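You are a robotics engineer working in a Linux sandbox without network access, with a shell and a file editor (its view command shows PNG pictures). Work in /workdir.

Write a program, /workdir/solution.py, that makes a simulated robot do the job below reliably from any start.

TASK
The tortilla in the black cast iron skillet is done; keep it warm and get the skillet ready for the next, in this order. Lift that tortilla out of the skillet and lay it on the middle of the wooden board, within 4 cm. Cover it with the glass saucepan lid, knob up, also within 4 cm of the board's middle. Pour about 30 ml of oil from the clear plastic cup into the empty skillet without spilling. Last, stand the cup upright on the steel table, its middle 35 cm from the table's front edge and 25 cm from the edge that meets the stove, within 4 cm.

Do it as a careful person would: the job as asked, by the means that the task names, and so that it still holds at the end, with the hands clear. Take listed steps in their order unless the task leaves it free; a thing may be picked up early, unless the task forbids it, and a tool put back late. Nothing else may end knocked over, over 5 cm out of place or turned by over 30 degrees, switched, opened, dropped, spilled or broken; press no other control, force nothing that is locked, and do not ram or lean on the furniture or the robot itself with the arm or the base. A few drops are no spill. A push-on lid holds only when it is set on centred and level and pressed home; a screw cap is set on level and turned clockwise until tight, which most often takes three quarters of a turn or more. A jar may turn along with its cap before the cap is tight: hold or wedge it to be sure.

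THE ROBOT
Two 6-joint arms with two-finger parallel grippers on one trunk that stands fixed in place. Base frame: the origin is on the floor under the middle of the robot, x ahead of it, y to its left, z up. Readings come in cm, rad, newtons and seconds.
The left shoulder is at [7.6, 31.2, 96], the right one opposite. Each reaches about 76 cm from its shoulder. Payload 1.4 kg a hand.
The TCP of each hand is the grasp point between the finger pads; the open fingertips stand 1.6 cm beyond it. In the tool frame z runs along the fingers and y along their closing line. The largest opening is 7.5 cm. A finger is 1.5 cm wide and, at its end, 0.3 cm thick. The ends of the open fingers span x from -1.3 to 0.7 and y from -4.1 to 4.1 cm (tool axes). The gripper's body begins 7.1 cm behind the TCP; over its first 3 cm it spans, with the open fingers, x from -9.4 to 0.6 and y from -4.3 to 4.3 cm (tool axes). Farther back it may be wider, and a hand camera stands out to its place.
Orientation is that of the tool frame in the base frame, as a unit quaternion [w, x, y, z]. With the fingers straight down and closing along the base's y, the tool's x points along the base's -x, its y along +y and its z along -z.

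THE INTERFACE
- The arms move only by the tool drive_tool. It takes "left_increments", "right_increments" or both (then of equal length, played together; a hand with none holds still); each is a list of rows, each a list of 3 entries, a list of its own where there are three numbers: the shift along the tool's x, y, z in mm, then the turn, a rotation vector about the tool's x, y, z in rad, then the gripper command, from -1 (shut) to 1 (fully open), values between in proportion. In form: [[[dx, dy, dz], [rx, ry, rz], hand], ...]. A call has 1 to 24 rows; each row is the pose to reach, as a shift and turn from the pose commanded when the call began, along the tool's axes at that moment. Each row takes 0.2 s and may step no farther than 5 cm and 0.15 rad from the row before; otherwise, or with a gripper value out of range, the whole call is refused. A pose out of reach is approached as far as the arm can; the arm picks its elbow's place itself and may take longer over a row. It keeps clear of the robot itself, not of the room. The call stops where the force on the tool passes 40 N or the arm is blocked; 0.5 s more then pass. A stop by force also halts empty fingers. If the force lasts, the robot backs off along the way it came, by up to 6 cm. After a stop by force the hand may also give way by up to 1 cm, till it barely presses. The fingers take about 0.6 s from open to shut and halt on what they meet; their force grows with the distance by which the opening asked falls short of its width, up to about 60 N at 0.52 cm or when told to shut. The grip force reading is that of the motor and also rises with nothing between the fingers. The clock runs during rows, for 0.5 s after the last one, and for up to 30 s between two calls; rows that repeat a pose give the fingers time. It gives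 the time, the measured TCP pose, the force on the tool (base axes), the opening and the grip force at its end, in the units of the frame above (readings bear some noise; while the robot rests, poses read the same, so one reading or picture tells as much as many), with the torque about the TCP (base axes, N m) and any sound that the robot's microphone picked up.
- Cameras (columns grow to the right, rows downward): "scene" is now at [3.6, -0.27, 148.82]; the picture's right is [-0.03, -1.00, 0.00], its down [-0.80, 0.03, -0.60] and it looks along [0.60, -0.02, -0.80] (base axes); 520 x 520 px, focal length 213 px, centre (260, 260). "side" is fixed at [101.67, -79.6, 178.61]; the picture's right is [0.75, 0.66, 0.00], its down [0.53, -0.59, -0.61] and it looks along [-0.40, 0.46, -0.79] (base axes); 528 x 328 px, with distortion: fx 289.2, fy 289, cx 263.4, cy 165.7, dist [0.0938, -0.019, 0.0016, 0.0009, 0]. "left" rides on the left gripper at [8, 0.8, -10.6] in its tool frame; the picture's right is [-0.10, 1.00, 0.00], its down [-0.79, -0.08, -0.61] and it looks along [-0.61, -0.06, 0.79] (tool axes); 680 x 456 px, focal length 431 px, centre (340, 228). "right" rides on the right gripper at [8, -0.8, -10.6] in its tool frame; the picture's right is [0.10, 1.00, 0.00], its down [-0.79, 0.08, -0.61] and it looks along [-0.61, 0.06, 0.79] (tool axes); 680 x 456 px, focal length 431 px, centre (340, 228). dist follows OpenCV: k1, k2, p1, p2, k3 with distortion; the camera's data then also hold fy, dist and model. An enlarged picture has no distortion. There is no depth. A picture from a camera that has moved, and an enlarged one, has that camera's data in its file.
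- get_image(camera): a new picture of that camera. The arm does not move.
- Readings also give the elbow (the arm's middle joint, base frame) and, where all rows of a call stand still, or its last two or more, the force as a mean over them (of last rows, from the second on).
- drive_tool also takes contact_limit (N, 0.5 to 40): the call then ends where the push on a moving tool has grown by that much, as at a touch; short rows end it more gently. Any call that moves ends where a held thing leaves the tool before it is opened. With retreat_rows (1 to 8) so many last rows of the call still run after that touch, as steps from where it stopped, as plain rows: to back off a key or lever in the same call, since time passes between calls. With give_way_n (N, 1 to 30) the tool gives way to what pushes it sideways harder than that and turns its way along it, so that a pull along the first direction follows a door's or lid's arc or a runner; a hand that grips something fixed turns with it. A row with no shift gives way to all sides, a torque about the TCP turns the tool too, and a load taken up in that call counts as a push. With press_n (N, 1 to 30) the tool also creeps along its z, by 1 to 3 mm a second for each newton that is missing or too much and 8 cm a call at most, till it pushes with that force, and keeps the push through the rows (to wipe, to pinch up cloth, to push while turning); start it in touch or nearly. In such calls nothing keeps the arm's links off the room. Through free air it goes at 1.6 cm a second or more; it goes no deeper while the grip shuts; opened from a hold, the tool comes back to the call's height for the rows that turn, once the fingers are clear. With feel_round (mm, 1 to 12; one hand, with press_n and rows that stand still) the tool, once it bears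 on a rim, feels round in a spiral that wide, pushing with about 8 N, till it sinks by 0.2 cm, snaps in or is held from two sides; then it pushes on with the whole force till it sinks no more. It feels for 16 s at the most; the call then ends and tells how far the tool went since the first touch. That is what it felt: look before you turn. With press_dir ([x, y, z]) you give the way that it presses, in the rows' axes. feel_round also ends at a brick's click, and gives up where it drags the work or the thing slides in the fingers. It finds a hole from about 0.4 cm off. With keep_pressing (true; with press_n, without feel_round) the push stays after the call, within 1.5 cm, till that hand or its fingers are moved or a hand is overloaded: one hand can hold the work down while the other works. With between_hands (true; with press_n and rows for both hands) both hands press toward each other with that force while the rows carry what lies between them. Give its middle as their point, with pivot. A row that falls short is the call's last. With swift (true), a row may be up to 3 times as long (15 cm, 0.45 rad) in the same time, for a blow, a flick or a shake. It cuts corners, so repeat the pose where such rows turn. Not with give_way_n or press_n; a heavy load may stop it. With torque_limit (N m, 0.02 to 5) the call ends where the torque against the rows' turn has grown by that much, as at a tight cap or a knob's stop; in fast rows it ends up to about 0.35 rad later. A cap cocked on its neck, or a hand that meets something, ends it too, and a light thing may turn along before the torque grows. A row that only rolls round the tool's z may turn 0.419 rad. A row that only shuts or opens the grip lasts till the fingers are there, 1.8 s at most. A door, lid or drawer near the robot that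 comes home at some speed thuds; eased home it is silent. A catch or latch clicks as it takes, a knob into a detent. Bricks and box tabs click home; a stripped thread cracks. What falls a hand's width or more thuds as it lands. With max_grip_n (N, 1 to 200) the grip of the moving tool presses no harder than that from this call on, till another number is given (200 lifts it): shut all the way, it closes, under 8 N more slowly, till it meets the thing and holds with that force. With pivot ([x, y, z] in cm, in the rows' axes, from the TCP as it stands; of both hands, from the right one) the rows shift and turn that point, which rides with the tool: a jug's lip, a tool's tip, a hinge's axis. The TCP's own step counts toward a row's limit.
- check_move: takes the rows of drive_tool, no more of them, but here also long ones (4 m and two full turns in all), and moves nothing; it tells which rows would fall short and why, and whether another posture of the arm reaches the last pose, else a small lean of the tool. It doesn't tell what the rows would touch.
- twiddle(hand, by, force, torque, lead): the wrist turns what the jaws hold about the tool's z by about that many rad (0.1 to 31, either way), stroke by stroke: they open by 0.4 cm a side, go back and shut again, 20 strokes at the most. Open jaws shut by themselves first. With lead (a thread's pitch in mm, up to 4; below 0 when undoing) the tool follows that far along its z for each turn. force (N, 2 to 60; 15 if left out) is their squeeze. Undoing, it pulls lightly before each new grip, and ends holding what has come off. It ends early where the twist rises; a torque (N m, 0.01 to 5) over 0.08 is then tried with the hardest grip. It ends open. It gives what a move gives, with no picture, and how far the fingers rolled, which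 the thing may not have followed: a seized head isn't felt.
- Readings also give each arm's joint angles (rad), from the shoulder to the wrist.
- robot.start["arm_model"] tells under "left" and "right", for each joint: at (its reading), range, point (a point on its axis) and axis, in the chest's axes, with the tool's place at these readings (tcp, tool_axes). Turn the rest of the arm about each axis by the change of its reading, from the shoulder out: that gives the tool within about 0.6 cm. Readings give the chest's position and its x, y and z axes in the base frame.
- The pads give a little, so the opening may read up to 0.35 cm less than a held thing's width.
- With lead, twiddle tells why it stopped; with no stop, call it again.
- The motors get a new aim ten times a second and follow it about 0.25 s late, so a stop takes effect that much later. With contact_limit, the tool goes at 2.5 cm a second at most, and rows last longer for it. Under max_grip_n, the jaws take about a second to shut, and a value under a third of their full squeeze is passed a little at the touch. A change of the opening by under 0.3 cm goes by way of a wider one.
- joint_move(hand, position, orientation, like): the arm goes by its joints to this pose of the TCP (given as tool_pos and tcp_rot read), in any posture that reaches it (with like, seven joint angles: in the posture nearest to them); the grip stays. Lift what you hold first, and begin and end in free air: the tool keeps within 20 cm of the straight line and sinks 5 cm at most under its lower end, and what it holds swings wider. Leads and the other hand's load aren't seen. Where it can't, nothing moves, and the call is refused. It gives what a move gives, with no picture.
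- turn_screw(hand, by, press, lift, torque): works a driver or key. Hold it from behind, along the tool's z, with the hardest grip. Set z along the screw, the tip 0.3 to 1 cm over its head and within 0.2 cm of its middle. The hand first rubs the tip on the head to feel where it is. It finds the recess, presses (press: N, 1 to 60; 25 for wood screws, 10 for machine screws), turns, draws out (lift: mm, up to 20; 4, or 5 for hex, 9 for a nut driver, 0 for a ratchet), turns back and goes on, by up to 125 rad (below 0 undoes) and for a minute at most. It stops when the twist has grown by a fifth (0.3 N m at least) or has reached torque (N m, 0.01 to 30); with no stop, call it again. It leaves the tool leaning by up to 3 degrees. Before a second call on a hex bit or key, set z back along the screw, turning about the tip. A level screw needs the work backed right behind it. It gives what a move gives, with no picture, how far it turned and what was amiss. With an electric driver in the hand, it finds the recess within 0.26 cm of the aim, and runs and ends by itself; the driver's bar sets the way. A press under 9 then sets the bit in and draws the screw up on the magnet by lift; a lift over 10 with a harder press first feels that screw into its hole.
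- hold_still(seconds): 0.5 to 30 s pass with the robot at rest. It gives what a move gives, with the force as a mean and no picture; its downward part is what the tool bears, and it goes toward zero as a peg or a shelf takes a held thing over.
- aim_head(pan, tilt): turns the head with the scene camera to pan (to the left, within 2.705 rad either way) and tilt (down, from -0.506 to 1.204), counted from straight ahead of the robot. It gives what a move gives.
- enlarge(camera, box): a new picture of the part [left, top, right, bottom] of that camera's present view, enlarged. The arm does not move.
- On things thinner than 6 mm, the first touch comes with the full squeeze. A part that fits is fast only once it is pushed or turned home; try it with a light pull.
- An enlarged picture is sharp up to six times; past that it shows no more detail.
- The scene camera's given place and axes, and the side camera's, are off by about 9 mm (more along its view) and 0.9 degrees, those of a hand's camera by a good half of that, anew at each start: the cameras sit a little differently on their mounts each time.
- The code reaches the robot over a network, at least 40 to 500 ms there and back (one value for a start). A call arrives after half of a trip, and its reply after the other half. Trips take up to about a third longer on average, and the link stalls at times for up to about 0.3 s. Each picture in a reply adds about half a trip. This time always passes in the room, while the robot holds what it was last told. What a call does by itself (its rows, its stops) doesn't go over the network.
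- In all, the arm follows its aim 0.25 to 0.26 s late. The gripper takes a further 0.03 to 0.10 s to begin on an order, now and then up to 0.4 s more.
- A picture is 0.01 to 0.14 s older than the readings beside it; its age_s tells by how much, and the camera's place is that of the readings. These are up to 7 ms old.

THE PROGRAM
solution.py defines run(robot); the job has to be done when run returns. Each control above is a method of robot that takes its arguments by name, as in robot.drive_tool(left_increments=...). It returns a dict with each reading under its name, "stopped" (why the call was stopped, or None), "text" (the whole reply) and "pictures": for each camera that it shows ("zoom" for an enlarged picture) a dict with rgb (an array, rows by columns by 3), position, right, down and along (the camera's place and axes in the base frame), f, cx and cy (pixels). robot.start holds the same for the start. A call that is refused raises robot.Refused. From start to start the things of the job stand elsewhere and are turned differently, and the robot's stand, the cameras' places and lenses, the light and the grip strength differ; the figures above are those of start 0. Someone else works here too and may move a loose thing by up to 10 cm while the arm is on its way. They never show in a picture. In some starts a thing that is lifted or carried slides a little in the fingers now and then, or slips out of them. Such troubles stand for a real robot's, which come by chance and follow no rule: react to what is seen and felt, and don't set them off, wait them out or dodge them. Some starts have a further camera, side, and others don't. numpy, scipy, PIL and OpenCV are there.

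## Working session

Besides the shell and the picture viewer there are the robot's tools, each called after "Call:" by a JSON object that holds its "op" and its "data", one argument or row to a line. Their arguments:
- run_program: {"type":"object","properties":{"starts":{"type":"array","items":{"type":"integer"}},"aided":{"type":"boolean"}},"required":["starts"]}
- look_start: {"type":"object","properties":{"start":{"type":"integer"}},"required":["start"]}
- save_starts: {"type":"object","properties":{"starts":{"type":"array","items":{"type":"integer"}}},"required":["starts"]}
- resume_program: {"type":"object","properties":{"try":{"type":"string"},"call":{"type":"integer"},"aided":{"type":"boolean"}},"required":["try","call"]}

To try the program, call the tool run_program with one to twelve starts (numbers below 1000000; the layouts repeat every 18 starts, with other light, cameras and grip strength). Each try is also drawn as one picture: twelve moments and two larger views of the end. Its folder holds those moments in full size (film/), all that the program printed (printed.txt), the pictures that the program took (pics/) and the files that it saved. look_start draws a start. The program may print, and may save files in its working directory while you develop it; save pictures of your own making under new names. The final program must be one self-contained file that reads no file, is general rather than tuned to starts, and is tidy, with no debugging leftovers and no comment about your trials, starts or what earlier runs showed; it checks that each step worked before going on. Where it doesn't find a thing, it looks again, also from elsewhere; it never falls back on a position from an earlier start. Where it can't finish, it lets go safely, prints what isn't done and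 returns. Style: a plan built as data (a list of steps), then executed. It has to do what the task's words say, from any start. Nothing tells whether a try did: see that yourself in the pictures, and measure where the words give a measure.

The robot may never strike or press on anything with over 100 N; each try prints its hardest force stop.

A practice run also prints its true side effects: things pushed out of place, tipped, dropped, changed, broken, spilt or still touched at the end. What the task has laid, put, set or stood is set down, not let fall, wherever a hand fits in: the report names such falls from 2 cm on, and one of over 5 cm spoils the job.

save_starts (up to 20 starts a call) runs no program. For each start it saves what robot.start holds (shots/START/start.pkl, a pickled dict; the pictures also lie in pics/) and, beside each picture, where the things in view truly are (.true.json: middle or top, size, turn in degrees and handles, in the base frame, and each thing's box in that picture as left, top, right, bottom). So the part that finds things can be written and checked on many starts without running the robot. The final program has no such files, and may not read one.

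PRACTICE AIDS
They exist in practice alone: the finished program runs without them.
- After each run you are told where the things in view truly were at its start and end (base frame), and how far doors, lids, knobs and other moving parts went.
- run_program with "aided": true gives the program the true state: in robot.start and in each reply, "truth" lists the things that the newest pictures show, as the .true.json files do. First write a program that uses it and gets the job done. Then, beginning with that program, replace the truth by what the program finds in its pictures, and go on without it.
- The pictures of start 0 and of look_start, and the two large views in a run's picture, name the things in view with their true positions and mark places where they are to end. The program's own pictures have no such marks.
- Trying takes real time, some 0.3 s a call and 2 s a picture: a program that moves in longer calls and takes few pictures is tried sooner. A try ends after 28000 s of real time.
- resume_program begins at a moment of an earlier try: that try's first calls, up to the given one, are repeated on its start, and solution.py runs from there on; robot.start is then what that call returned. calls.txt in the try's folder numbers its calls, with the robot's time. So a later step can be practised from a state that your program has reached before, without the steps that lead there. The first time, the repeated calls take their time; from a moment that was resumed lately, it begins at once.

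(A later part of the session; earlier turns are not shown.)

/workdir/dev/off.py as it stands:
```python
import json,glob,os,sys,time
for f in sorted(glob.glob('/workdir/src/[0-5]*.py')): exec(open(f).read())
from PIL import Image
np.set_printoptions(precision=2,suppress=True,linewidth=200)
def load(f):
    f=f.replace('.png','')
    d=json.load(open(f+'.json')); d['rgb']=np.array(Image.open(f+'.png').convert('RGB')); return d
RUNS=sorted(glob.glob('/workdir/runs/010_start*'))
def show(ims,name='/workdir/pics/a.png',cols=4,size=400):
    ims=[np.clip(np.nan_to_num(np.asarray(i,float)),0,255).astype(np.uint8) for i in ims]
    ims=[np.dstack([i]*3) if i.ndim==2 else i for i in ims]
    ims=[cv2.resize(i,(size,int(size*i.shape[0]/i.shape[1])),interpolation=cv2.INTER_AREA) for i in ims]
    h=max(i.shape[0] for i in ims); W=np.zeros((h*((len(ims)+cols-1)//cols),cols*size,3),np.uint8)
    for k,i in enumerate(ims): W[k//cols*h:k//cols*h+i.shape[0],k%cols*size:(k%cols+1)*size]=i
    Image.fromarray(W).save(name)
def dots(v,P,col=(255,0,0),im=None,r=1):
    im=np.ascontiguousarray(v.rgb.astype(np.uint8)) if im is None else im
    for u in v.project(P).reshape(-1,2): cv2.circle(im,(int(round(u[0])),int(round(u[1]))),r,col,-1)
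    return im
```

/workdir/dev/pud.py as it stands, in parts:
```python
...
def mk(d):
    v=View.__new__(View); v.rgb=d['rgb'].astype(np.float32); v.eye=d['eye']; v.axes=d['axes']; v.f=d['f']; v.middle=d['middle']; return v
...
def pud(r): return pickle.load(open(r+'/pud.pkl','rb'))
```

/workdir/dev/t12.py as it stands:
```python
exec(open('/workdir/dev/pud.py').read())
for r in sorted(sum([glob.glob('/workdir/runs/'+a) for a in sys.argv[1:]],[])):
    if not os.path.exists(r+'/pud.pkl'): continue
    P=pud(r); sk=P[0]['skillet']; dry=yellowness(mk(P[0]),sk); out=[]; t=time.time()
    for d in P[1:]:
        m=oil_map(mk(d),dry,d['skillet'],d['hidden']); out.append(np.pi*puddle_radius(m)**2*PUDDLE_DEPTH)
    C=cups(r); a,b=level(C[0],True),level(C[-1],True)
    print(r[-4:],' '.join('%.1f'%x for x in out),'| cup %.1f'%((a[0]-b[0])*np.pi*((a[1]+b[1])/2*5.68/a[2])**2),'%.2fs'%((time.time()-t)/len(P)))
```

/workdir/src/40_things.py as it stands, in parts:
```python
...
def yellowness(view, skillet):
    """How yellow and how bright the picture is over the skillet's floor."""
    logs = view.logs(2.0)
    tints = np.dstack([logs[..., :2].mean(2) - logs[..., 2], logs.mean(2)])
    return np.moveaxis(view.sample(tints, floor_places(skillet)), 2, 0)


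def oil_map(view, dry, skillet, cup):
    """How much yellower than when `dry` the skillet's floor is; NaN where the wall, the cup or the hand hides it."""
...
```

```bash
cd /workdir; cat src/70_job.py; cat dev/hook.py
```

```text
# ---------------------------------------------------------------- the job

Grasp = namedtuple("Grasp", "pose leans turns headroom opening gaps")

GRASPS = {
    "tortilla": Grasp(pinch_pose, range(20, 53, 3), range(-30, 31, 10), 3.0, 7.5, (0.1, 2.5)),
    "lid": Grasp(knob_pose, range(25, 66, 4), range(-20, 21, 10), 6.0, 7.5, (3.0, 4.8)),
    "cup": Grasp(wall_pose, range(48, 71, 2), range(-20, 61, 10), 3.0, 4.1, (0.26, 1.4)),
}
PINCH_FORCE = 8
LID_CARRY_HEIGHT = BOARD_TOP + KNOB_HEIGHT + 4.2
CUP_CARRY_HEIGHT = TABLE_TOP + HANDLE_HEIGHT + CUP_GRIP_HEIGHT + 2.5


class Cook:
    """The steps of the job and their checks."""

    def __init__(self, robot):
        self.link = Link(robot)
        self.head = Head(self.link)
        self.left, self.right = Arm(self.link, "left"), Arm(self.link, "right")
        self.kitchen = Kitchen(self.head, self.clear_view)
        self.held = {}
        self.cup_spot = self.lid_spot = self.dry_floor = None
        self.poured = 0.0

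    # ------------------------------------------------------------ common moves

    def clear_view(self, swing=1.25):
        for arm in (self.right, self.left):
            if arm not in self.held:
                arm.park(swing)

    def clear_hands(self):
        self.clear_view(swing=0.9)

    def choose_grip(self, arm, name, places, leans=None):
        """A grip on the thing at the first of the places, with which the arm reaches the others too."""
        grasp = GRASPS[name]
        lean, azimuths = best_grip(arm, grasp.pose, places, leans or grasp.leans, self.kitchen.obstacles(name),
                                   grasp.turns, grasp.headroom)
        p, R = grasp.pose(places[0], azimuths[0], lean)
        return Grip(name, places[0], azimuths[0], lean, p + arm.reads_high * UP, R)

    def held_at(self, arm, place):
        """The grip that the hand has, with its thing standing at `place`."""
        grip = self.held[arm]
        return grip.moved(place, self.choose_grip(arm, grip.name, [place], [np.degrees(grip.lean)]).azimuth)

    def reach_for(self, arm, name, bound_for, hover, heights):
        """Brings the open hand down to a thing, anew if that has been moved meanwhile, and returns the grip."""
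        kitchen, hidden = self.kitchen, False
        place = kitchen.find(name)
        arm.open_on_the_way(GRASPS[name].opening)
        for _ in range(4):
            grip = self.choose_grip(arm, name, [place, *bound_for])
            arm.move(*arm.raised(grip.p, grip.R, grip.p[2] + hover))
            if hidden or kitchen.still_there(name):
                if arm.descend(grip.p, grip.R, heights) and (hidden or kitchen.still_there(name)):
                    return grip
            arm.park()
            if name == "tortilla":
                kitchen.find_skillet()
            hidden = apart(kitchen.find(name), place) < 1.0
            place = kitchen.places[name]
        raise Trouble(f"the hand does not get to the {name}")

    def close_on(self, arm, grip, **options):
        """Shuts the fingers, and returns the grip as it has come out."""
        arm.fingers(0, **options)
        p, R = arm.pose()
        self.held[arm] = grip._replace(p=p, R=R)
        self.check_hold(arm)
        return self.held[arm]

    def check_hold(self, arm):
        name = self.held[arm].name
        least, most = GRASPS[name].gaps
        if not least < arm.gap() < most:
            raise Trouble(f"the {name} is not in the fingers as it should be")

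    def carry_to_board(self, arm, grip_at, height):
        """Carries the load over the board, anew if that has been moved meanwhile, and returns the grip there."""
        kitchen, lifted = self.kitchen, arm.aim
        for _ in range(4):
            board = kitchen.places["board"]
            grip = grip_at(board)
            self.check_hold(arm)
            arm.lead_to(*arm.raised(grip.p, grip.R, height), pace=0.35)
            self.check_hold(arm)
            if kitchen.still_there("board"):
                return grip
            arm.move(*lifted, pace=0.35)
            kitchen.find("board")
        raise Trouble("the board does not stay where it is seen")

    def carry(self, arm, grip):
        """Carries the load over the place where `grip` has it."""
        height = CUP_CARRY_HEIGHT if grip.name == "cup" else arm.TRAVEL_HEIGHT
        arm.rise(height, pace=0.3)
        arm.move(*arm.raised(grip.p, grip.R, height), pace=0.3)

    def set_down(self, arm, grip):
        """Lowers the load to where `grip` has it, lets go and leaves."""
        if grip.name == "tortilla":
            arm.descend(grip.p, grip.R, (5.0, 3.0, 1.8, 0.8), pace=0.25)
        else:
            arm.descend(grip.p, grip.R, (3.5, 2.6, 1.8), pace=0.2)
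            arm.feel_down(grip.p, grip.R)
        arm.fingers(GRASPS[grip.name].opening)
        del self.held[arm]
        self.kitchen.places[grip.name] = grip.place
        arm.rise(arm.TRAVEL_HEIGHT)
        arm.park()

    def let_go(self):
        """Sets what a hand still holds down where it was taken, and takes both hands away."""
        for arm in (self.right, self.left):
            if arm in self.held and arm.gap() > 0.1:
                grip, here = self.held[arm], arm.pose()[0]
                if apart(here, grip.p) < 4:
                    grip = grip.moved(grip.place + at(here - grip.p, 0), grip.azimuth)
                else:
                    self.carry(arm, grip)
                self.set_down(arm, grip)
            self.held.pop(arm, None)
            arm.park()

    # ------------------------------------------------------------ getting ready

    def line_up_head(self):
        """Shows the head a fingertip before the board, which ties what it sees to where the hands go."""
        arm, board = self.right, self.kitchen.find("board")
        arm.fingers(0)
        for shift in ((-4, -4), (0, 0), (2, -6)):
            p = at(board[:2] + shift, BOARD_TOP + 5)
            lean, (azimuth,) = best_grip(arm, lambda p, azimuth, lean: (p, leaning(azimuth, lean)), [p],
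                                         range(6, 40, 3), self.kitchen.obstacles(), [0], headroom=6)
            arm.move(p + 6 * UP, leaning(azimuth, lean))
            arm.move(p)
            p, R = arm.pose()
            view = self.head.look(p, 8)
            pixel = spot_fingertip(view, p, R)
            arm.move(p + 6 * UP)
            if pixel is not None:
                self.head.line_up(view, pixel, p + R @ FINGER_TIP)
                arm.park()
                return
        raise Trouble("the fingertip is not to be seen")

    def survey(self):
        kitchen = self.kitchen
        kitchen.find("board")
        kitchen.find("tortilla", expected=kitchen.find_skillet())
        kitchen.find("cup")
        self.lid_spot = kitchen.find("lid")
        self.cup_spot = kitchen.find_cup_spot()

    # ------------------------------------------------------------ the tortilla

    def lay_tortilla(self):
        arm, kitchen = self.right, self.kitchen
        if apart(kitchen.places["lid"], kitchen.places["tortilla"]) < LID_RADIUS + TORTILLA_RADIUS + 4:
            self.put_lid_aside()
        grip = self.reach_for(arm, "tortilla", [], hover=12, heights=(3.5, 2.2, 1.0))
        arm.press_level(grip.p, grip.R, PINCH_FORCE)
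        p, R = arm.pose()
        arm.reads_high = float(np.clip((p + R @ FINGER_TIP - grip.place)[2], -1.2, 1.2))
        self.close_on(arm, grip, **arm.pressing(PINCH_FORCE))
        arm.rise(arm.TRAVEL_HEIGHT)
        grip = self.carry_to_board(arm, lambda board: self.choose_grip(arm, "tortilla", [board]), arm.TRAVEL_HEIGHT)
        self.set_down(arm, grip)

    def tortilla_is_laid(self):
        board, tortilla = self.kitchen.find("board"), self.kitchen.find("tortilla")
        return apart(tortilla, board) < 2.9 and self.kitchen.tortilla_spread > 0.75

    # ------------------------------------------------------------ the lid

    def take_lid(self, bound_for):
        arm = self.left
        grip = self.reach_for(arm, "lid", [bound_for], hover=7, heights=(4.0, 3.0, 2.0))
        arm.feel_down(grip.p, grip.R)
        grip = self.close_on(arm, grip)
        arm.settle_at(at(grip.p, LID_CARRY_HEIGHT), grip.R, pace=0.25, within=1.0)

    def put_lid_aside(self):
        self.take_lid(self.lid_spot)
        grip = self.held_at(self.left, self.lid_spot)
        self.carry(self.left, grip)
        self.set_down(self.left, grip)

    def cover_tortilla(self):
        arm, places = self.left, self.kitchen.places
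        if not self.tortilla_is_laid():
            self.lay_tortilla()
            if not self.tortilla_is_laid():
                raise Trouble("the tortilla has left the board's middle")
        offset = 0.8 * (places["tortilla"] - places["board"])
        self.take_lid(places["board"] + offset)
        grip = self.carry_to_board(arm, lambda board: self.held_at(arm, board + offset), LID_CARRY_HEIGHT)
        self.set_down(arm, grip)

    def tortilla_is_covered(self):
        board, lid, tortilla = (self.kitchen.find(name) for name in ("board", "lid", "tortilla"))
        return (max(apart(lid, board), apart(tortilla, board)) < 3.4 and apart(lid, tortilla) < 2.6
                and self.kitchen.tortilla_spread > 0.75)

    def keep_covered(self):
        if not self.tortilla_is_covered():
            self.cover_tortilla()

    # ------------------------------------------------------------ the oil

    def take_cup(self):
        arm = self.right
        if arm not in self.held:
            grip = self.reach_for(arm, "cup", [self.cup_spot], hover=9, heights=(4.0, 3.0, 2.0, 1.0, 0.0))
            self.close_on(arm, grip)
            arm.lift(3.0, pace=0.15)
            self.check_hold(arm)
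            arm.move(*arm.raised(grip.p, grip.R, CUP_CARRY_HEIGHT), pace=0.3)
        self.check_hold(arm)

    def measure_oil(self):
        """The ml in the skillet, going by the size of the puddle."""
        skillet = self.kitchen.places["skillet"]
        cup = held_cup(*self.right.pose(), self.held[self.right].lean)
        oil = oil_map(self.head.look(skillet, 14), self.dry_floor, skillet, cup)
        return np.pi * puddle_radius(oil) ** 2 * PUDDLE_DEPTH

    def pour_oil(self):
        arm, kitchen = self.right, self.kitchen
        skillet = kitchen.find_skillet()
        if not self.poured:
            self.dry_floor = yellowness(self.head.look(skillet, 14), skillet)
        self.take_cup()
        lean = self.held[arm].lean
        pose_at = partial(pour_pose, *pouring_place(arm, skillet + arm.reads_high * UP, lean), lean)
        tipping = [pose_at(DRY_TILT * s, LIP_UPRIGHT + s * (LIP_HIGH - LIP_UPRIGHT)) for s in np.linspace(0, 1, 17)]
        arm.move(*tipping[0], pace=0.35)
        self.check_hold(arm)
        try:
            arm.run_through(tipping[1:])
            if not kitchen.still_there("skillet"):
                raise Trouble("the skillet is not under the cup")
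            arm.move(*pose_at(DRY_TILT, LIP_LOW), pace=0.25)
            self.trickle(arm, pose_at)
        finally:
            arm.move(*tipping[-1], pace=0.4)
            arm.run_through(tipping[-2::-1])

    def trickle(self, arm, pose_at):
        """Tilts the cup little by little, so that the puddle grows ever more slowly, until it is large enough."""
        tilt, history = DRY_TILT, []
        while tilt < LAST_TILT and len(history) < 90:
            self.check_hold(arm)
            self.poured = max(self.poured, self.measure_oil())
            history.append((self.link.state["time"], self.poured))
            then, before = history[-3:][0]
            flow = (self.poured - before) / max(history[-1][0] - then, 1.0)
            missing = OIL_WANTED - self.poured
            if missing < 1.7 * max(flow, 0.5):
                break
            tilt += rad(np.clip(0.55 * (np.clip(missing / 7, 0.8, 2.5) - flow), 0.0, 1.3))
            arm.run_through([pose_at(tilt, LIP_LOW)] * 3)
        arm.move(*pose_at(DRY_TILT, LIP_LOW), pace=0.5)
        self.poured = float(np.median([self.measure_oil() for _ in range(3)])) or self.poured

    def oil_is_poured(self):
        if self.poured > 1.3 * OIL_WANTED:
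            print(f"More oil than asked has gone into the skillet: about {self.poured:.0f} ml.")
        return self.poured > 0.8 * OIL_WANTED

    def stand_cup(self):
        arm = self.right
        self.take_cup()
        grip = self.held_at(arm, self.cup_spot)
        arm.move(*arm.raised(grip.p, grip.R, CUP_CARRY_HEIGHT), pace=0.3)
        self.check_hold(arm)
        self.set_down(arm, grip)

    def cup_is_in_place(self):
        return apart(self.kitchen.find("cup"), self.cup_spot) < 2.5


# ---------------------------------------------------------------- the plan

Step = namedtuple("Step", "title do check tries", defaults=(None, 3))

PLAN = [
    Step("take the hands out of the view", Cook.clear_hands),
    Step("line the head camera up with the hands", Cook.line_up_head),
    Step("find the things and the table's edges", Cook.survey),
    Step("lay the tortilla on the middle of the board", Cook.lay_tortilla, Cook.tortilla_is_laid, 6),
    Step("cover the tortilla with the lid", Cook.cover_tortilla, Cook.tortilla_is_covered, 4),
    Step("pour the oil into the skillet", Cook.pour_oil, Cook.oil_is_poured, 4),
    Step("stand the cup on its spot", Cook.stand_cup, Cook.cup_is_in_place, 4),
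    Step("see that the lid still covers the tortilla", Cook.keep_covered, Cook.tortilla_is_covered),
]


def attempt(cook, action):
    """Whether the action ran without trouble and did not answer False."""
    try:
        return action(cook) is not False
    except (Trouble, cook.link.robot.Refused) as trouble:
        print(f"Trouble: {trouble}.")
        if action is not Cook.let_go:
            free_hands(cook)
        return False


def free_hands(cook):
    for _ in range(3):
        if attempt(cook, Cook.let_go):
            return


def run(robot):
    cook = Cook(robot)
    for number, step in enumerate(PLAN):
        for _ in range(step.tries):
            if attempt(cook, step.do) and (step.check is None or attempt(cook, step.check)):
                break
        else:
            free_hands(cook)
            print("Not done: " + "; ".join(rest.title for rest in PLAN[number:]) + ".")
            return
    print(f"Done, with about {cook.poured:.0f} ml of oil in the skillet.")


# ---- development hook
import json, time, pickle, builtins
LOG = open("log.txt", "w")
def print(*a):
    builtins.print(*a, file=LOG, flush=True)
    if not str(a[0]).startswith(" "): builtins.print(*a)
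def _vd(v, **k): return dict(rgb=v.rgb.astype(np.uint8), eye=v.eye, axes=v.axes, f=v.f, middle=v.middle, **k)
_puddle = oil_map
PUD = []
LK = []
def oil_map(view, dry, skillet, hidden):
    r = _puddle(view, dry, skillet, hidden)
    PUD.append(_vd(view, skillet=skillet, hidden=hidden, t=LK[0].state["time"]))
    return r
_yel = yellowness
def yellowness(view, skillet):
    if not PUD: PUD.append(_vd(view, skillet=skillet))
    return _yel(view, skillet)
np.set_printoptions(precision=2, suppress=True, linewidth=200)
T = {}
TN = {"board": "wooden board", "skillet": "cast iron skillet", "tortilla": "tortilla", "lid": "saucepan lid", "cup": "deli cup"}
N = [0]
def tru(name):
    t = T.get(TN[name])
    if t is None: return None
    c = np.array(t["centre"], float)
    return c - 6.4 * heading(rad(t["yaw"])) if name == "skillet" else c
def brief(name):
    t = T.get(TN[name])
    return "" if t is None else f"{name} {t['centre']} tilt {t.get('tilt')} z {t.get('foot_top_z', t.get('top_z'))} open {t.get('lies_open', '')}"
_call = Link.call
def call(self, name, **kw):
    LK[:] = [self]
    r = _call(self, name, **kw); N[0] += 1
    for t in r.get("truth") or []: T[t["name"]] = t
    if r["stopped"] or "out of reach" in r["text"]: print("!!", N[0], name, r["stopped"], [l[:90] for l in r["text"].split("\n") if "reach" in l][:1])
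    if "press_n" in kw:
        a = ARM[0]; p, R = a.pose(); u = unit(at(R[:, 2], 0))
        print("     press", N[0], "roll %.1f" % np.degrees(np.arcsin(R[2, 1])), "M %.2f" % (a.reading("moment") @ u), "Fz", a.reading("contact_force")[2], "pitch %.1f" % np.degrees(np.arccos(-R[2, 2])), p + R @ FINGER_TIP, a.gap(), brief("tortilla"))
    return r
Link.call = call
def wrap(cls, name, after):
    f = getattr(cls, name)
    def g(self, *a, **k):
        r = f(self, *a, **k); after(self, r, *a, **k); return r
    setattr(cls, name, g)
ARM = []
wrap(Cook, "__init__", lambda c, r, *a: ARM.append(c.right))
LAST = {}
_match = match
def match(*a):
    r = _match(*a); LAST["score"] = max(LAST.get("score", 0), r[1]); return r
def _inspect(self, r, name, *a, **k):
    t = tru(name)
    print("   see", N[0], name, r, "%.2f" % LAST.pop("score", self.tortilla_spread), self.places.get(name), "" if t is None or not r else (self.places[name] - t)[:2])
    if name == "cup" and r: pickle.dump(_vd(self.view, cup=self.places[name]), open("cup%03d.pkl" % N[0], "wb"))
wrap(Kitchen, "inspect", _inspect)
def _still(self, r, name):
    print("   still", N[0], name, r, "%.2f" % agreement(self.view, self.edges, self.outline(name), grid(self.places[name], 0.6, 0.15)).max(), brief(name))
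wrap(Kitchen, "still_there", _still)
wrap(Kitchen, "find_cup_spot", lambda s, r: print("   spot", r, "handle", np.degrees(s.handle_turn), T.get(TN["skillet"], {}).get("yaw", 0) % 360))
def _pose(a):
    p, R = a.pose(); return f"at {p} lead {a.aim[0] - p} dR {np.degrees(rotvec(a.aim[1] @ R.T))} F {a.reading('contact_force')} gap {a.gap()}"
wrap(Arm, "lead_to", lambda a, r, p, R, *x, **k: print("     lead", N[0], a.hand, "miss", r, np.degrees(rotvec(R @ a.pose()[1].T)), _pose(a)))
def _fing(a, r, o, **k):
    print("   fingers", N[0], a.hand, o, _pose(a)); print("      ", brief("lid") if a.hand == "left" else brief("tortilla") + " | " + brief("cup"))
wrap(Arm, "fingers", _fing)
_hold = Cook.check_hold
def check_hold(c, a):
    print("   hold", N[0], _pose(a), brief(c.held[a].name)); _hold(c, a)
Cook.check_hold = check_hold
_best = best_grip
def best_grip(arm, f, places, leans, obs, *a, **k):
    t = time.process_time(); r = _best(arm, f, places, leans, obs, *a, **k)
    print("   grip", f.__name__, round(np.degrees(r[0])), [round(np.degrees(z - arm.chain.azimuth(p))) for z, p in zip(r[1], places)], [round(float(camera_room(obs, *f(p, z, r[0]))), 1) for z, p in zip(r[1], places)], "%.1fs" % (time.process_time() - t)); return r
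def _oil(c, r):
    p, R = c.right.pose(); up = R @ wall_pose(np.zeros(3), 0.0, c.held[c.right].lean)[1].T @ UP
    PUD[-1]["tilt"] = np.degrees(np.arccos(up[2]))
    print("   oil", N[0], "t=%.1f" % c.link.state["time"], "%.1f ml" % r, "tilt %.1f" % PUD[-1]["tilt"], brief("cup"))
wrap(Cook, "measure_oil", _oil)
_attempt = attempt
def attempt(cook, action):
    r = _attempt(cook, action)
    print(*([" step"] if r else ["FAILED"]), action.__name__, r, N[0], "t=%.0f" % cook.link.state["time"]); return r
_run = run
def run(robot):
    for t in robot.start.get("truth") or []: T[t["name"]] = t
    try: _run(robot)
    finally:
        if PUD: pickle.dump(PUD, open("pud.pkl", "wb"))
HAND = []
def snap(c, arm, tag):
    pic = c.link.robot.get_image(camera=arm.hand)["pictures"][arm.hand]
    HAND.append(dict(pic=pic, tag=tag, pose=arm.pose(), gap=arm.gap(), places=dict(c.kitchen.places), truth={k: tru(k) for k in TN}, n=N[0]))
    pickle.dump(HAND, open("hand.pkl", "wb"))
_close = Cook.close_on
def close_on(c, arm, grip, **k):
    if grip.name != "tortilla": snap(c, arm, grip.name + " open")
    try: return _close(c, arm, grip, **k)
    finally:
        if grip.name != "tortilla": snap(c, arm, grip.name + " shut")
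Cook.close_on = close_on
```

```bash
cd /workdir; python3 dev/t12.py '022*' 2>&1 | tail -30; ls runs | tail; grep -n "step\|FAILED\|Trouble\|INJECT\|!!" runs/022*218*/log.txt | head -60
```

```text
t218 0.0 0.0 0.0 0.0 0.0 0.0 0.0 0.0 0.0 2.2 6.3 11.6 15.2 17.2 18.3 19.6 21.3 23.6 26.0 27.0 26.9 27.8 27.4 28.9 28.8 29.9 35.2 36.0 32.3 | cup 35.1 0.16s
t219 0.0 0.0 0.0 0.0 0.0 0.0 0.0 0.0 1.9 4.2 7.1 11.2 15.1 19.8 22.4 22.7 22.9 24.5 24.2 24.5 17.1 17.1 18.1 18.5 17.7 19.4 19.2 19.6 19.8 18.3 37.8 36.0 36.5 27.5 | cup 52.1 0.17s
t220 0.0 0.0 0.0 0.0 0.0 0.0 0.0 0.0 0.0 1.9 4.0 7.8 11.4 14.7 17.5 19.4 20.4 20.9 21.8 23.4 25.0 25.0 25.1 25.2 26.3 29.0 32.7 33.1 33.2 | cup 29.2 0.15s
t221 0.0 0.0 0.0 0.0 0.0 0.0 0.0 0.0 0.0 0.0 0.0 0.0 3.7 9.2 13.1 15.5 16.8 18.0 19.2 21.4 24.1 25.5 25.5 26.1 28.4 28.4 29.7 31.4 31.2 31.5 | cup 29.6 0.16s
021_start212
021_start213
021_start214
021_start215
021_start216
021_start217
022_start218
022_start219
022_start220
022_start221
1: step clear_hands True 4 t=11
6: step line_up_head True 16 t=34
13: step survey True 36 t=54
35:INJECT set_down
42: step lay_tortilla True 68 t=120
46:FAILED tortilla_is_laid False 75 t=126
73: step lay_tortilla True 106 t=185
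76: step tortilla_is_laid True 109 t=187
104:INJECT set_down
116: step cover_tortilla True 150 t=260
120:FAILED tortilla_is_covered False 155 t=263
204:!! 253 drive_tool stopped in row 10 (left hand): the held thing left the tool; the commanded pose is now the measured one []
205:Trouble: the left arm was stopped: stopped in row 10 (left hand): the held thing left the tool; the commanded pose is now the measured one.
206: step let_go True 255 t=436
207:FAILED cover_tortilla False 255 t=436
247: step cover_tortilla True 298 t=510
251: step tortilla_is_covered True 303 t=513
324: step pour_oil True 386 t=621
325: step oil_is_poured True 386 t=621
329:INJECT set_down
330:!! 390 drive_tool None ['right hand out of reach, approached as far as the arm can: row 4 (row 4: the arm is stretc']
332:!! 391 drive_tool None ['right hand out of reach, approached as far as the arm can: row 4 (row 4: the arm is stretc']
334:!! 392 drive_tool None ['right hand out of reach, approached as far as the arm can: row 4 (row 4: the arm is stretc']
336:!! 393 drive_tool None ['right hand out of reach, approached as far as the arm can: row 3 (row 3: the arm is stretc']
338:!! 394 drive_tool None ['right hand out of reach, approached as far as the arm can: row 3 (row 3: the arm is stretc']
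340:!! 395 drive_tool None ['right hand out of reach, approached as far as the arm can: row 3 (row 3: the arm is stretc']
342:!! 396 drive_tool None ['right hand out of reach, approached as far as the arm can: row 3 (row 3: the arm is stretc']
344:!! 397 drive_tool None ['right hand out of reach, approached as far as the arm can: row 3 (row 3: the arm is stretc']
346:!! 398 drive_tool None ['right hand out of reach, approached as far as the arm can: row 3 (row 3: the arm is stretc']
350:!! 400 drive_tool None ['right hand out of reach, approached as far as the arm can: row 2 (row 2: the arm is stretc']
351:!! 401 drive_tool None ['right hand out of reach, approached as far as the arm can: row 2 (row 2: the arm is stretc']
352:!! 402 drive_tool None ['right hand out of reach, approached as far as the arm can: row 2 (row 2: the arm is stretc']
353: step stand_cup True 406 t=667
355:FAILED cup_is_in_place False 408 t=669
359:!! 415 drive_tool None ['right hand out of reach, approached as far as the arm can: row 4 (row 4: the arm is stretc']
369:!! 429 drive_tool None ['right hand out of reach, approached as far as the arm can: row 2 (row 2: the arm is stretc']
395: step stand_cup True 454 t=761
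397: step cup_is_in_place True 456 t=762
401: step keep_covered True 462 t=768
405: step tortilla_is_covered True 468 t=773
```

```bash
cd /workdir; cat dev/t12.py; cat dev/pud.py; grep -n "oil\|still.*skillet\|see.*skillet" runs/022_start219/log.txt; ls runs/022_start219
```

```text
exec(open('/workdir/dev/pud.py').read())
for r in sorted(sum([glob.glob('/workdir/runs/'+a) for a in sys.argv[1:]],[])):
    if not os.path.exists(r+'/pud.pkl'): continue
    P=pud(r); sk=P[0]['skillet']; dry=yellowness(mk(P[0]),sk); out=[]; t=time.time()
    for d in P[1:]:
        m=oil_map(mk(d),dry,d['skillet'],d['hidden']); out.append(np.pi*puddle_radius(m)**2*PUDDLE_DEPTH)
    C=cups(r); a,b=level(C[0],True),level(C[-1],True)
    print(r[-4:],' '.join('%.1f'%x for x in out),'| cup %.1f'%((a[0]-b[0])*np.pi*((a[1]+b[1])/2*5.68/a[2])**2),'%.2fs'%((time.time()-t)/len(P)))
exec(open('/workdir/dev/off.py').read())
import pickle
from scipy.ndimage import gaussian_filter
from scipy.optimize import minimize
def mk(d):
    v=View.__new__(View); v.rgb=d['rgb'].astype(np.float32); v.eye=d['eye']; v.axes=d['axes']; v.f=d['f']; v.middle=d['middle']; return v
def level(d,full=False):
    v=mk(d); c=d['cup']; L=v.logs(1.0); B=L.mean(2)
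    ridge=cv2.GaussianBlur(np.minimum(B-cv2.medianBlur(B,5)*0-cv2.GaussianBlur(B,(0,0),8),0.12),(0,0),2.0)
    def rim(x): return -v.sample(ridge,(c+[x[0],x[1],0]+circle(x[2],7.6,200)[:,0])[None]).mean()
    x=min((minimize(rim,[a,0,5.7],method='Nelder-Mead',options=dict(initial_simplex=np.array([a,0,5.7])+0.08*np.vstack([np.zeros(3),np.eye(3)]),xatol=1e-3,fatol=1e-7)) for a in (-0.3,0,0.3)),key=lambda r:r.fun).x
    c=c+[x[0],x[1],0]; a=np.arctan2(*(v.eye-c)[[1,0]])
    H=np.arange(0.5,3,0.01); out=[]
    for ang,ch in ((a,L[...,0]-L[...,1]),(a+np.pi,-B)):
        P=np.array([c+circle(4.6,h,60,(ang-0.5,ang+0.5))[:,0] for h in H])
        g=-gaussian_filter(np.median(v.sample(np.ascontiguousarray(ch),P),axis=1),4,order=1)
        w=np.maximum(g-0.6*g.max(),0); out.append((H*w).sum()/w.sum())
    el=np.arctan2(v.eye[2]-92,apart(v.eye,c))
    h=np.mean(out); r=4.6+(out[1]-out[0])/2/np.tan(el)
    return (h,r,x[2]) if full else h
def cups(r): return [pickle.load(open(f,'rb')) for f in sorted(glob.glob(r+'/cup*.pkl'))]
def pud(r): return pickle.load(open(r+'/pud.pkl','rb'))
8:   see 19 skillet True 0.71 [ 63.44 -52.79  90.  ] [-0.01  0.03]
250:   see 308 skillet True 0.69 [ 63.48 -52.79  90.  ] [0.02 0.03]
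276:   still 345 skillet True 0.43 skillet [57.1, -53.6, 93.4] tilt 0 z [90.0, 96.8] open 
278:   oil 348 t=678.7 0.0 ml tilt 39.4 cup [63.8, -44.8, 98.4] tilt 42 z [90.4, 106.4] open 
280:   oil 350 t=681.0 0.0 ml tilt 40.7 cup [63.8, -44.8, 98.6] tilt 43 z [90.5, 106.7] open 
282:   oil 352 t=683.3 0.0 ml tilt 41.7 cup [63.8, -44.8, 98.8] tilt 44 z [90.7, 106.9] open 
284:   oil 354 t=685.6 0.0 ml tilt 43.2 cup [63.7, -44.8, 98.9] tilt 45 z [90.7, 107.1] open 
286:   oil 356 t=687.9 0.0 ml tilt 44.3 cup [63.8, -44.9, 99.1] tilt 46 z [90.8, 107.3] open 
288:   oil 358 t=690.2 0.0 ml tilt 45.8 cup [63.7, -44.9, 99.2] tilt 48 z [90.9, 107.6] open 
290:   oil 360 t=692.5 0.0 ml tilt 46.9 cup [63.9, -45.0, 99.5] tilt 49 z [91.1, 107.8] open 
292:   oil 362 t=694.7 0.0 ml tilt 48.5 cup [63.8, -45.0, 99.6] tilt 51 z [91.2, 108.0] open 
294:   oil 364 t=697.1 1.9 ml tilt 49.9 cup [63.9, -45.0, 99.9] tilt 52 z [91.4, 108.4] open 
296:   oil 366 t=699.3 4.2 ml tilt 50.8 cup [63.8, -45.0, 100.0] tilt 53 z [91.5, 108.5] open 
298:   oil 368 t=701.6 7.1 ml tilt 51.8 cup [63.8, -45.1, 100.2] tilt 54 z [91.7, 108.7] open 
300:   oil 370 t=704.0 11.2 ml tilt 52.5 cup [63.8, -45.1, 100.4] tilt 55 z [91.8, 108.9] open 
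302:   oil 372 t=706.2 15.1 ml tilt 53.3 cup [63.9, -45.1, 100.5] tilt 55 z [91.9, 109.0] open 
304:   oil 374 t=708.4 19.8 ml tilt 53.3 cup [63.9, -45.1, 100.5] tilt 55 z [92.0, 109.1] open 
306:   oil 376 t=710.6 22.4 ml tilt 53.3 cup [63.9, -45.2, 100.5] tilt 55 z [92.0, 109.1] open 
308:   oil 378 t=713.1 22.7 ml tilt 53.3 cup [63.9, -45.2, 100.5] tilt 55 z [92.0, 109.1] open 
310:   oil 380 t=715.4 22.9 ml tilt 53.2 cup [63.9, -45.2, 100.6] tilt 55 z [92.0, 109.1] open 
312:   oil 382 t=717.7 24.5 ml tilt 54.2 cup [63.8, -45.2, 100.7] tilt 56 z [92.2, 109.3] open 
314:   oil 384 t=720.0 24.2 ml tilt 54.1 cup [63.8, -45.2, 100.7] tilt 56 z [92.2, 109.3] open 
316:   oil 386 t=722.2 24.5 ml tilt 54.4 cup [63.9, -45.2, 100.8] tilt 56 z [92.3, 109.4] open 
318:   oil 388 t=724.4 17.1 ml tilt 55.2 cup [63.9, -45.2, 101.0] tilt 57 z [92.4, 109.5] open 
320:   oil 390 t=726.8 17.1 ml tilt 55.5 cup [63.9, -45.3, 101.0] tilt 57 z [92.4, 109.6] open 
322:   oil 392 t=729.0 18.1 ml tilt 55.8 cup [63.8, -45.3, 101.0] tilt 58 z [92.5, 109.6] open 
324:   oil 394 t=731.4 18.5 ml tilt 56.1 cup [63.9, -45.3, 101.2] tilt 58 z [92.6, 109.8] open 
326:   oil 396 t=733.6 17.7 ml tilt 56.4 cup [63.9, -45.3, 101.1] tilt 59 z [92.5, 109.7] open 
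328:   oil 398 t=736.0 19.4 ml tilt 57.3 cup [64.0, -45.3, 101.4] tilt 59 z [92.8, 109.9] open 
330:   oil 400 t=738.3 19.2 ml tilt 57.9 cup [63.9, -45.3, 101.4] tilt 60 z [92.8, 110.0] open 
332:   oil 402 t=740.7 19.6 ml tilt 57.8 cup [63.9, -45.4, 101.4] tilt 60 z [92.8, 110.0] open 
334:   oil 404 t=743.0 19.8 ml tilt 58.5 cup [63.9, -45.3, 101.5] tilt 60 z [92.8, 110.1] open 
336:   oil 406 t=745.3 18.3 ml tilt 58.9 cup [63.9, -45.4, 101.7] tilt 61 z [93.1, 110.3] open 
338:   oil 408 t=747.7 37.8 ml tilt 59.5 cup [64.0, -45.5, 101.8] tilt 62 z [93.2, 110.4] open 
339:   oil 410 t=751.4 36.0 ml tilt 40.2 cup [63.9, -45.3, 99.9] tilt 42 z [91.9, 107.8] open 
340:   oil 411 t=751.4 36.5 ml tilt 40.2 cup [63.9, -45.3, 99.9] tilt 42 z [92.0, 107.9] open 
341:   oil 412 t=751.4 27.5 ml tilt 40.2 cup [63.9, -45.3, 99.9] tilt 42 z [92.0, 107.9] open 
342: step pour_oil True 414 t=760
343: step oil_is_poured True 414 t=760
400:Done, with about 36 ml of oil in the skillet.
calls.txt
cup027.pkl
cup312.pkl
cup326.pkl
cup434.pkl
cup436.pkl
cup465.pkl
film
film.png
hand.pkl
log.txt
pics
printed.txt
pud.pkl
solution.py
```

```bash
cd /workdir; cat > dev/t18.py <<'EOF'
exec(open('/workdir/dev/pud.py').read())
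r='/workdir/runs/'+sys.argv[1]; idx=[int(a) for a in sys.argv[2:]]
P=pud(r); sk=P[0]['skillet']; dry=yellowness(mk(P[0]),sk)
top=[];bot=[]
for i in idx:
    d=P[i]; top.append(cv2.resize(d['rgb'],(400,400)))
    if i==0: bot.append(np.zeros((400,400,3),np.uint8)); continue
    m=oil_map(mk(d),dry,d['skillet'],d['hidden'])
    im=np.clip(128+(np.nan_to_num(m)-np.nanmedian(m))*900,0,255).astype(np.uint8); im=np.dstack([im]*3); im[np.isnan(m)]=(60,0,0)
    bot.append(cv2.resize(im[::-1,::-1],(400,400)))
cv2.imwrite('/tmp/m.png',np.vstack([np.hstack(top),np.hstack(bot)])[...,::-1])
EOF
python3 dev/t18.py 022_start219 0 19 21 29 32; cat dev/off.py
```

```text
import json,glob,os,sys,time
for f in sorted(glob.glob('/workdir/src/[0-5]*.py')): exec(open(f).read())
from PIL import Image
np.set_printoptions(precision=2,suppress=True,linewidth=200)
def load(f):
    f=f.replace('.png','')
    d=json.load(open(f+'.json')); d['rgb']=np.array(Image.open(f+'.png').convert('RGB')); return d
RUNS=sorted(glob.glob('/workdir/runs/010_start*'))
def show(ims,name='/workdir/pics/a.png',cols=4,size=400):
    ims=[np.clip(np.nan_to_num(np.asarray(i,float)),0,255).astype(np.uint8) for i in ims]
    ims=[np.dstack([i]*3) if i.ndim==2 else i for i in ims]
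    ims=[cv2.resize(i,(size,int(size*i.shape[0]/i.shape[1])),interpolation=cv2.INTER_AREA) for i in ims]
    h=max(i.shape[0] for i in ims); W=np.zeros((h*((len(ims)+cols-1)//cols),cols*size,3),np.uint8)
    for k,i in enumerate(ims): W[k//cols*h:k//cols*h+i.shape[0],k%cols*size:(k%cols+1)*size]=i
    Image.fromarray(W).save(name)
def dots(v,P,col=(255,0,0),im=None,r=1):
    im=np.ascontiguousarray(v.rgb.astype(np.uint8)) if im is None else im
    for u in v.project(P).reshape(-1,2): cv2.circle(im,(int(round(u[0])),int(round(u[1]))),r,col,-1)
    return im
```

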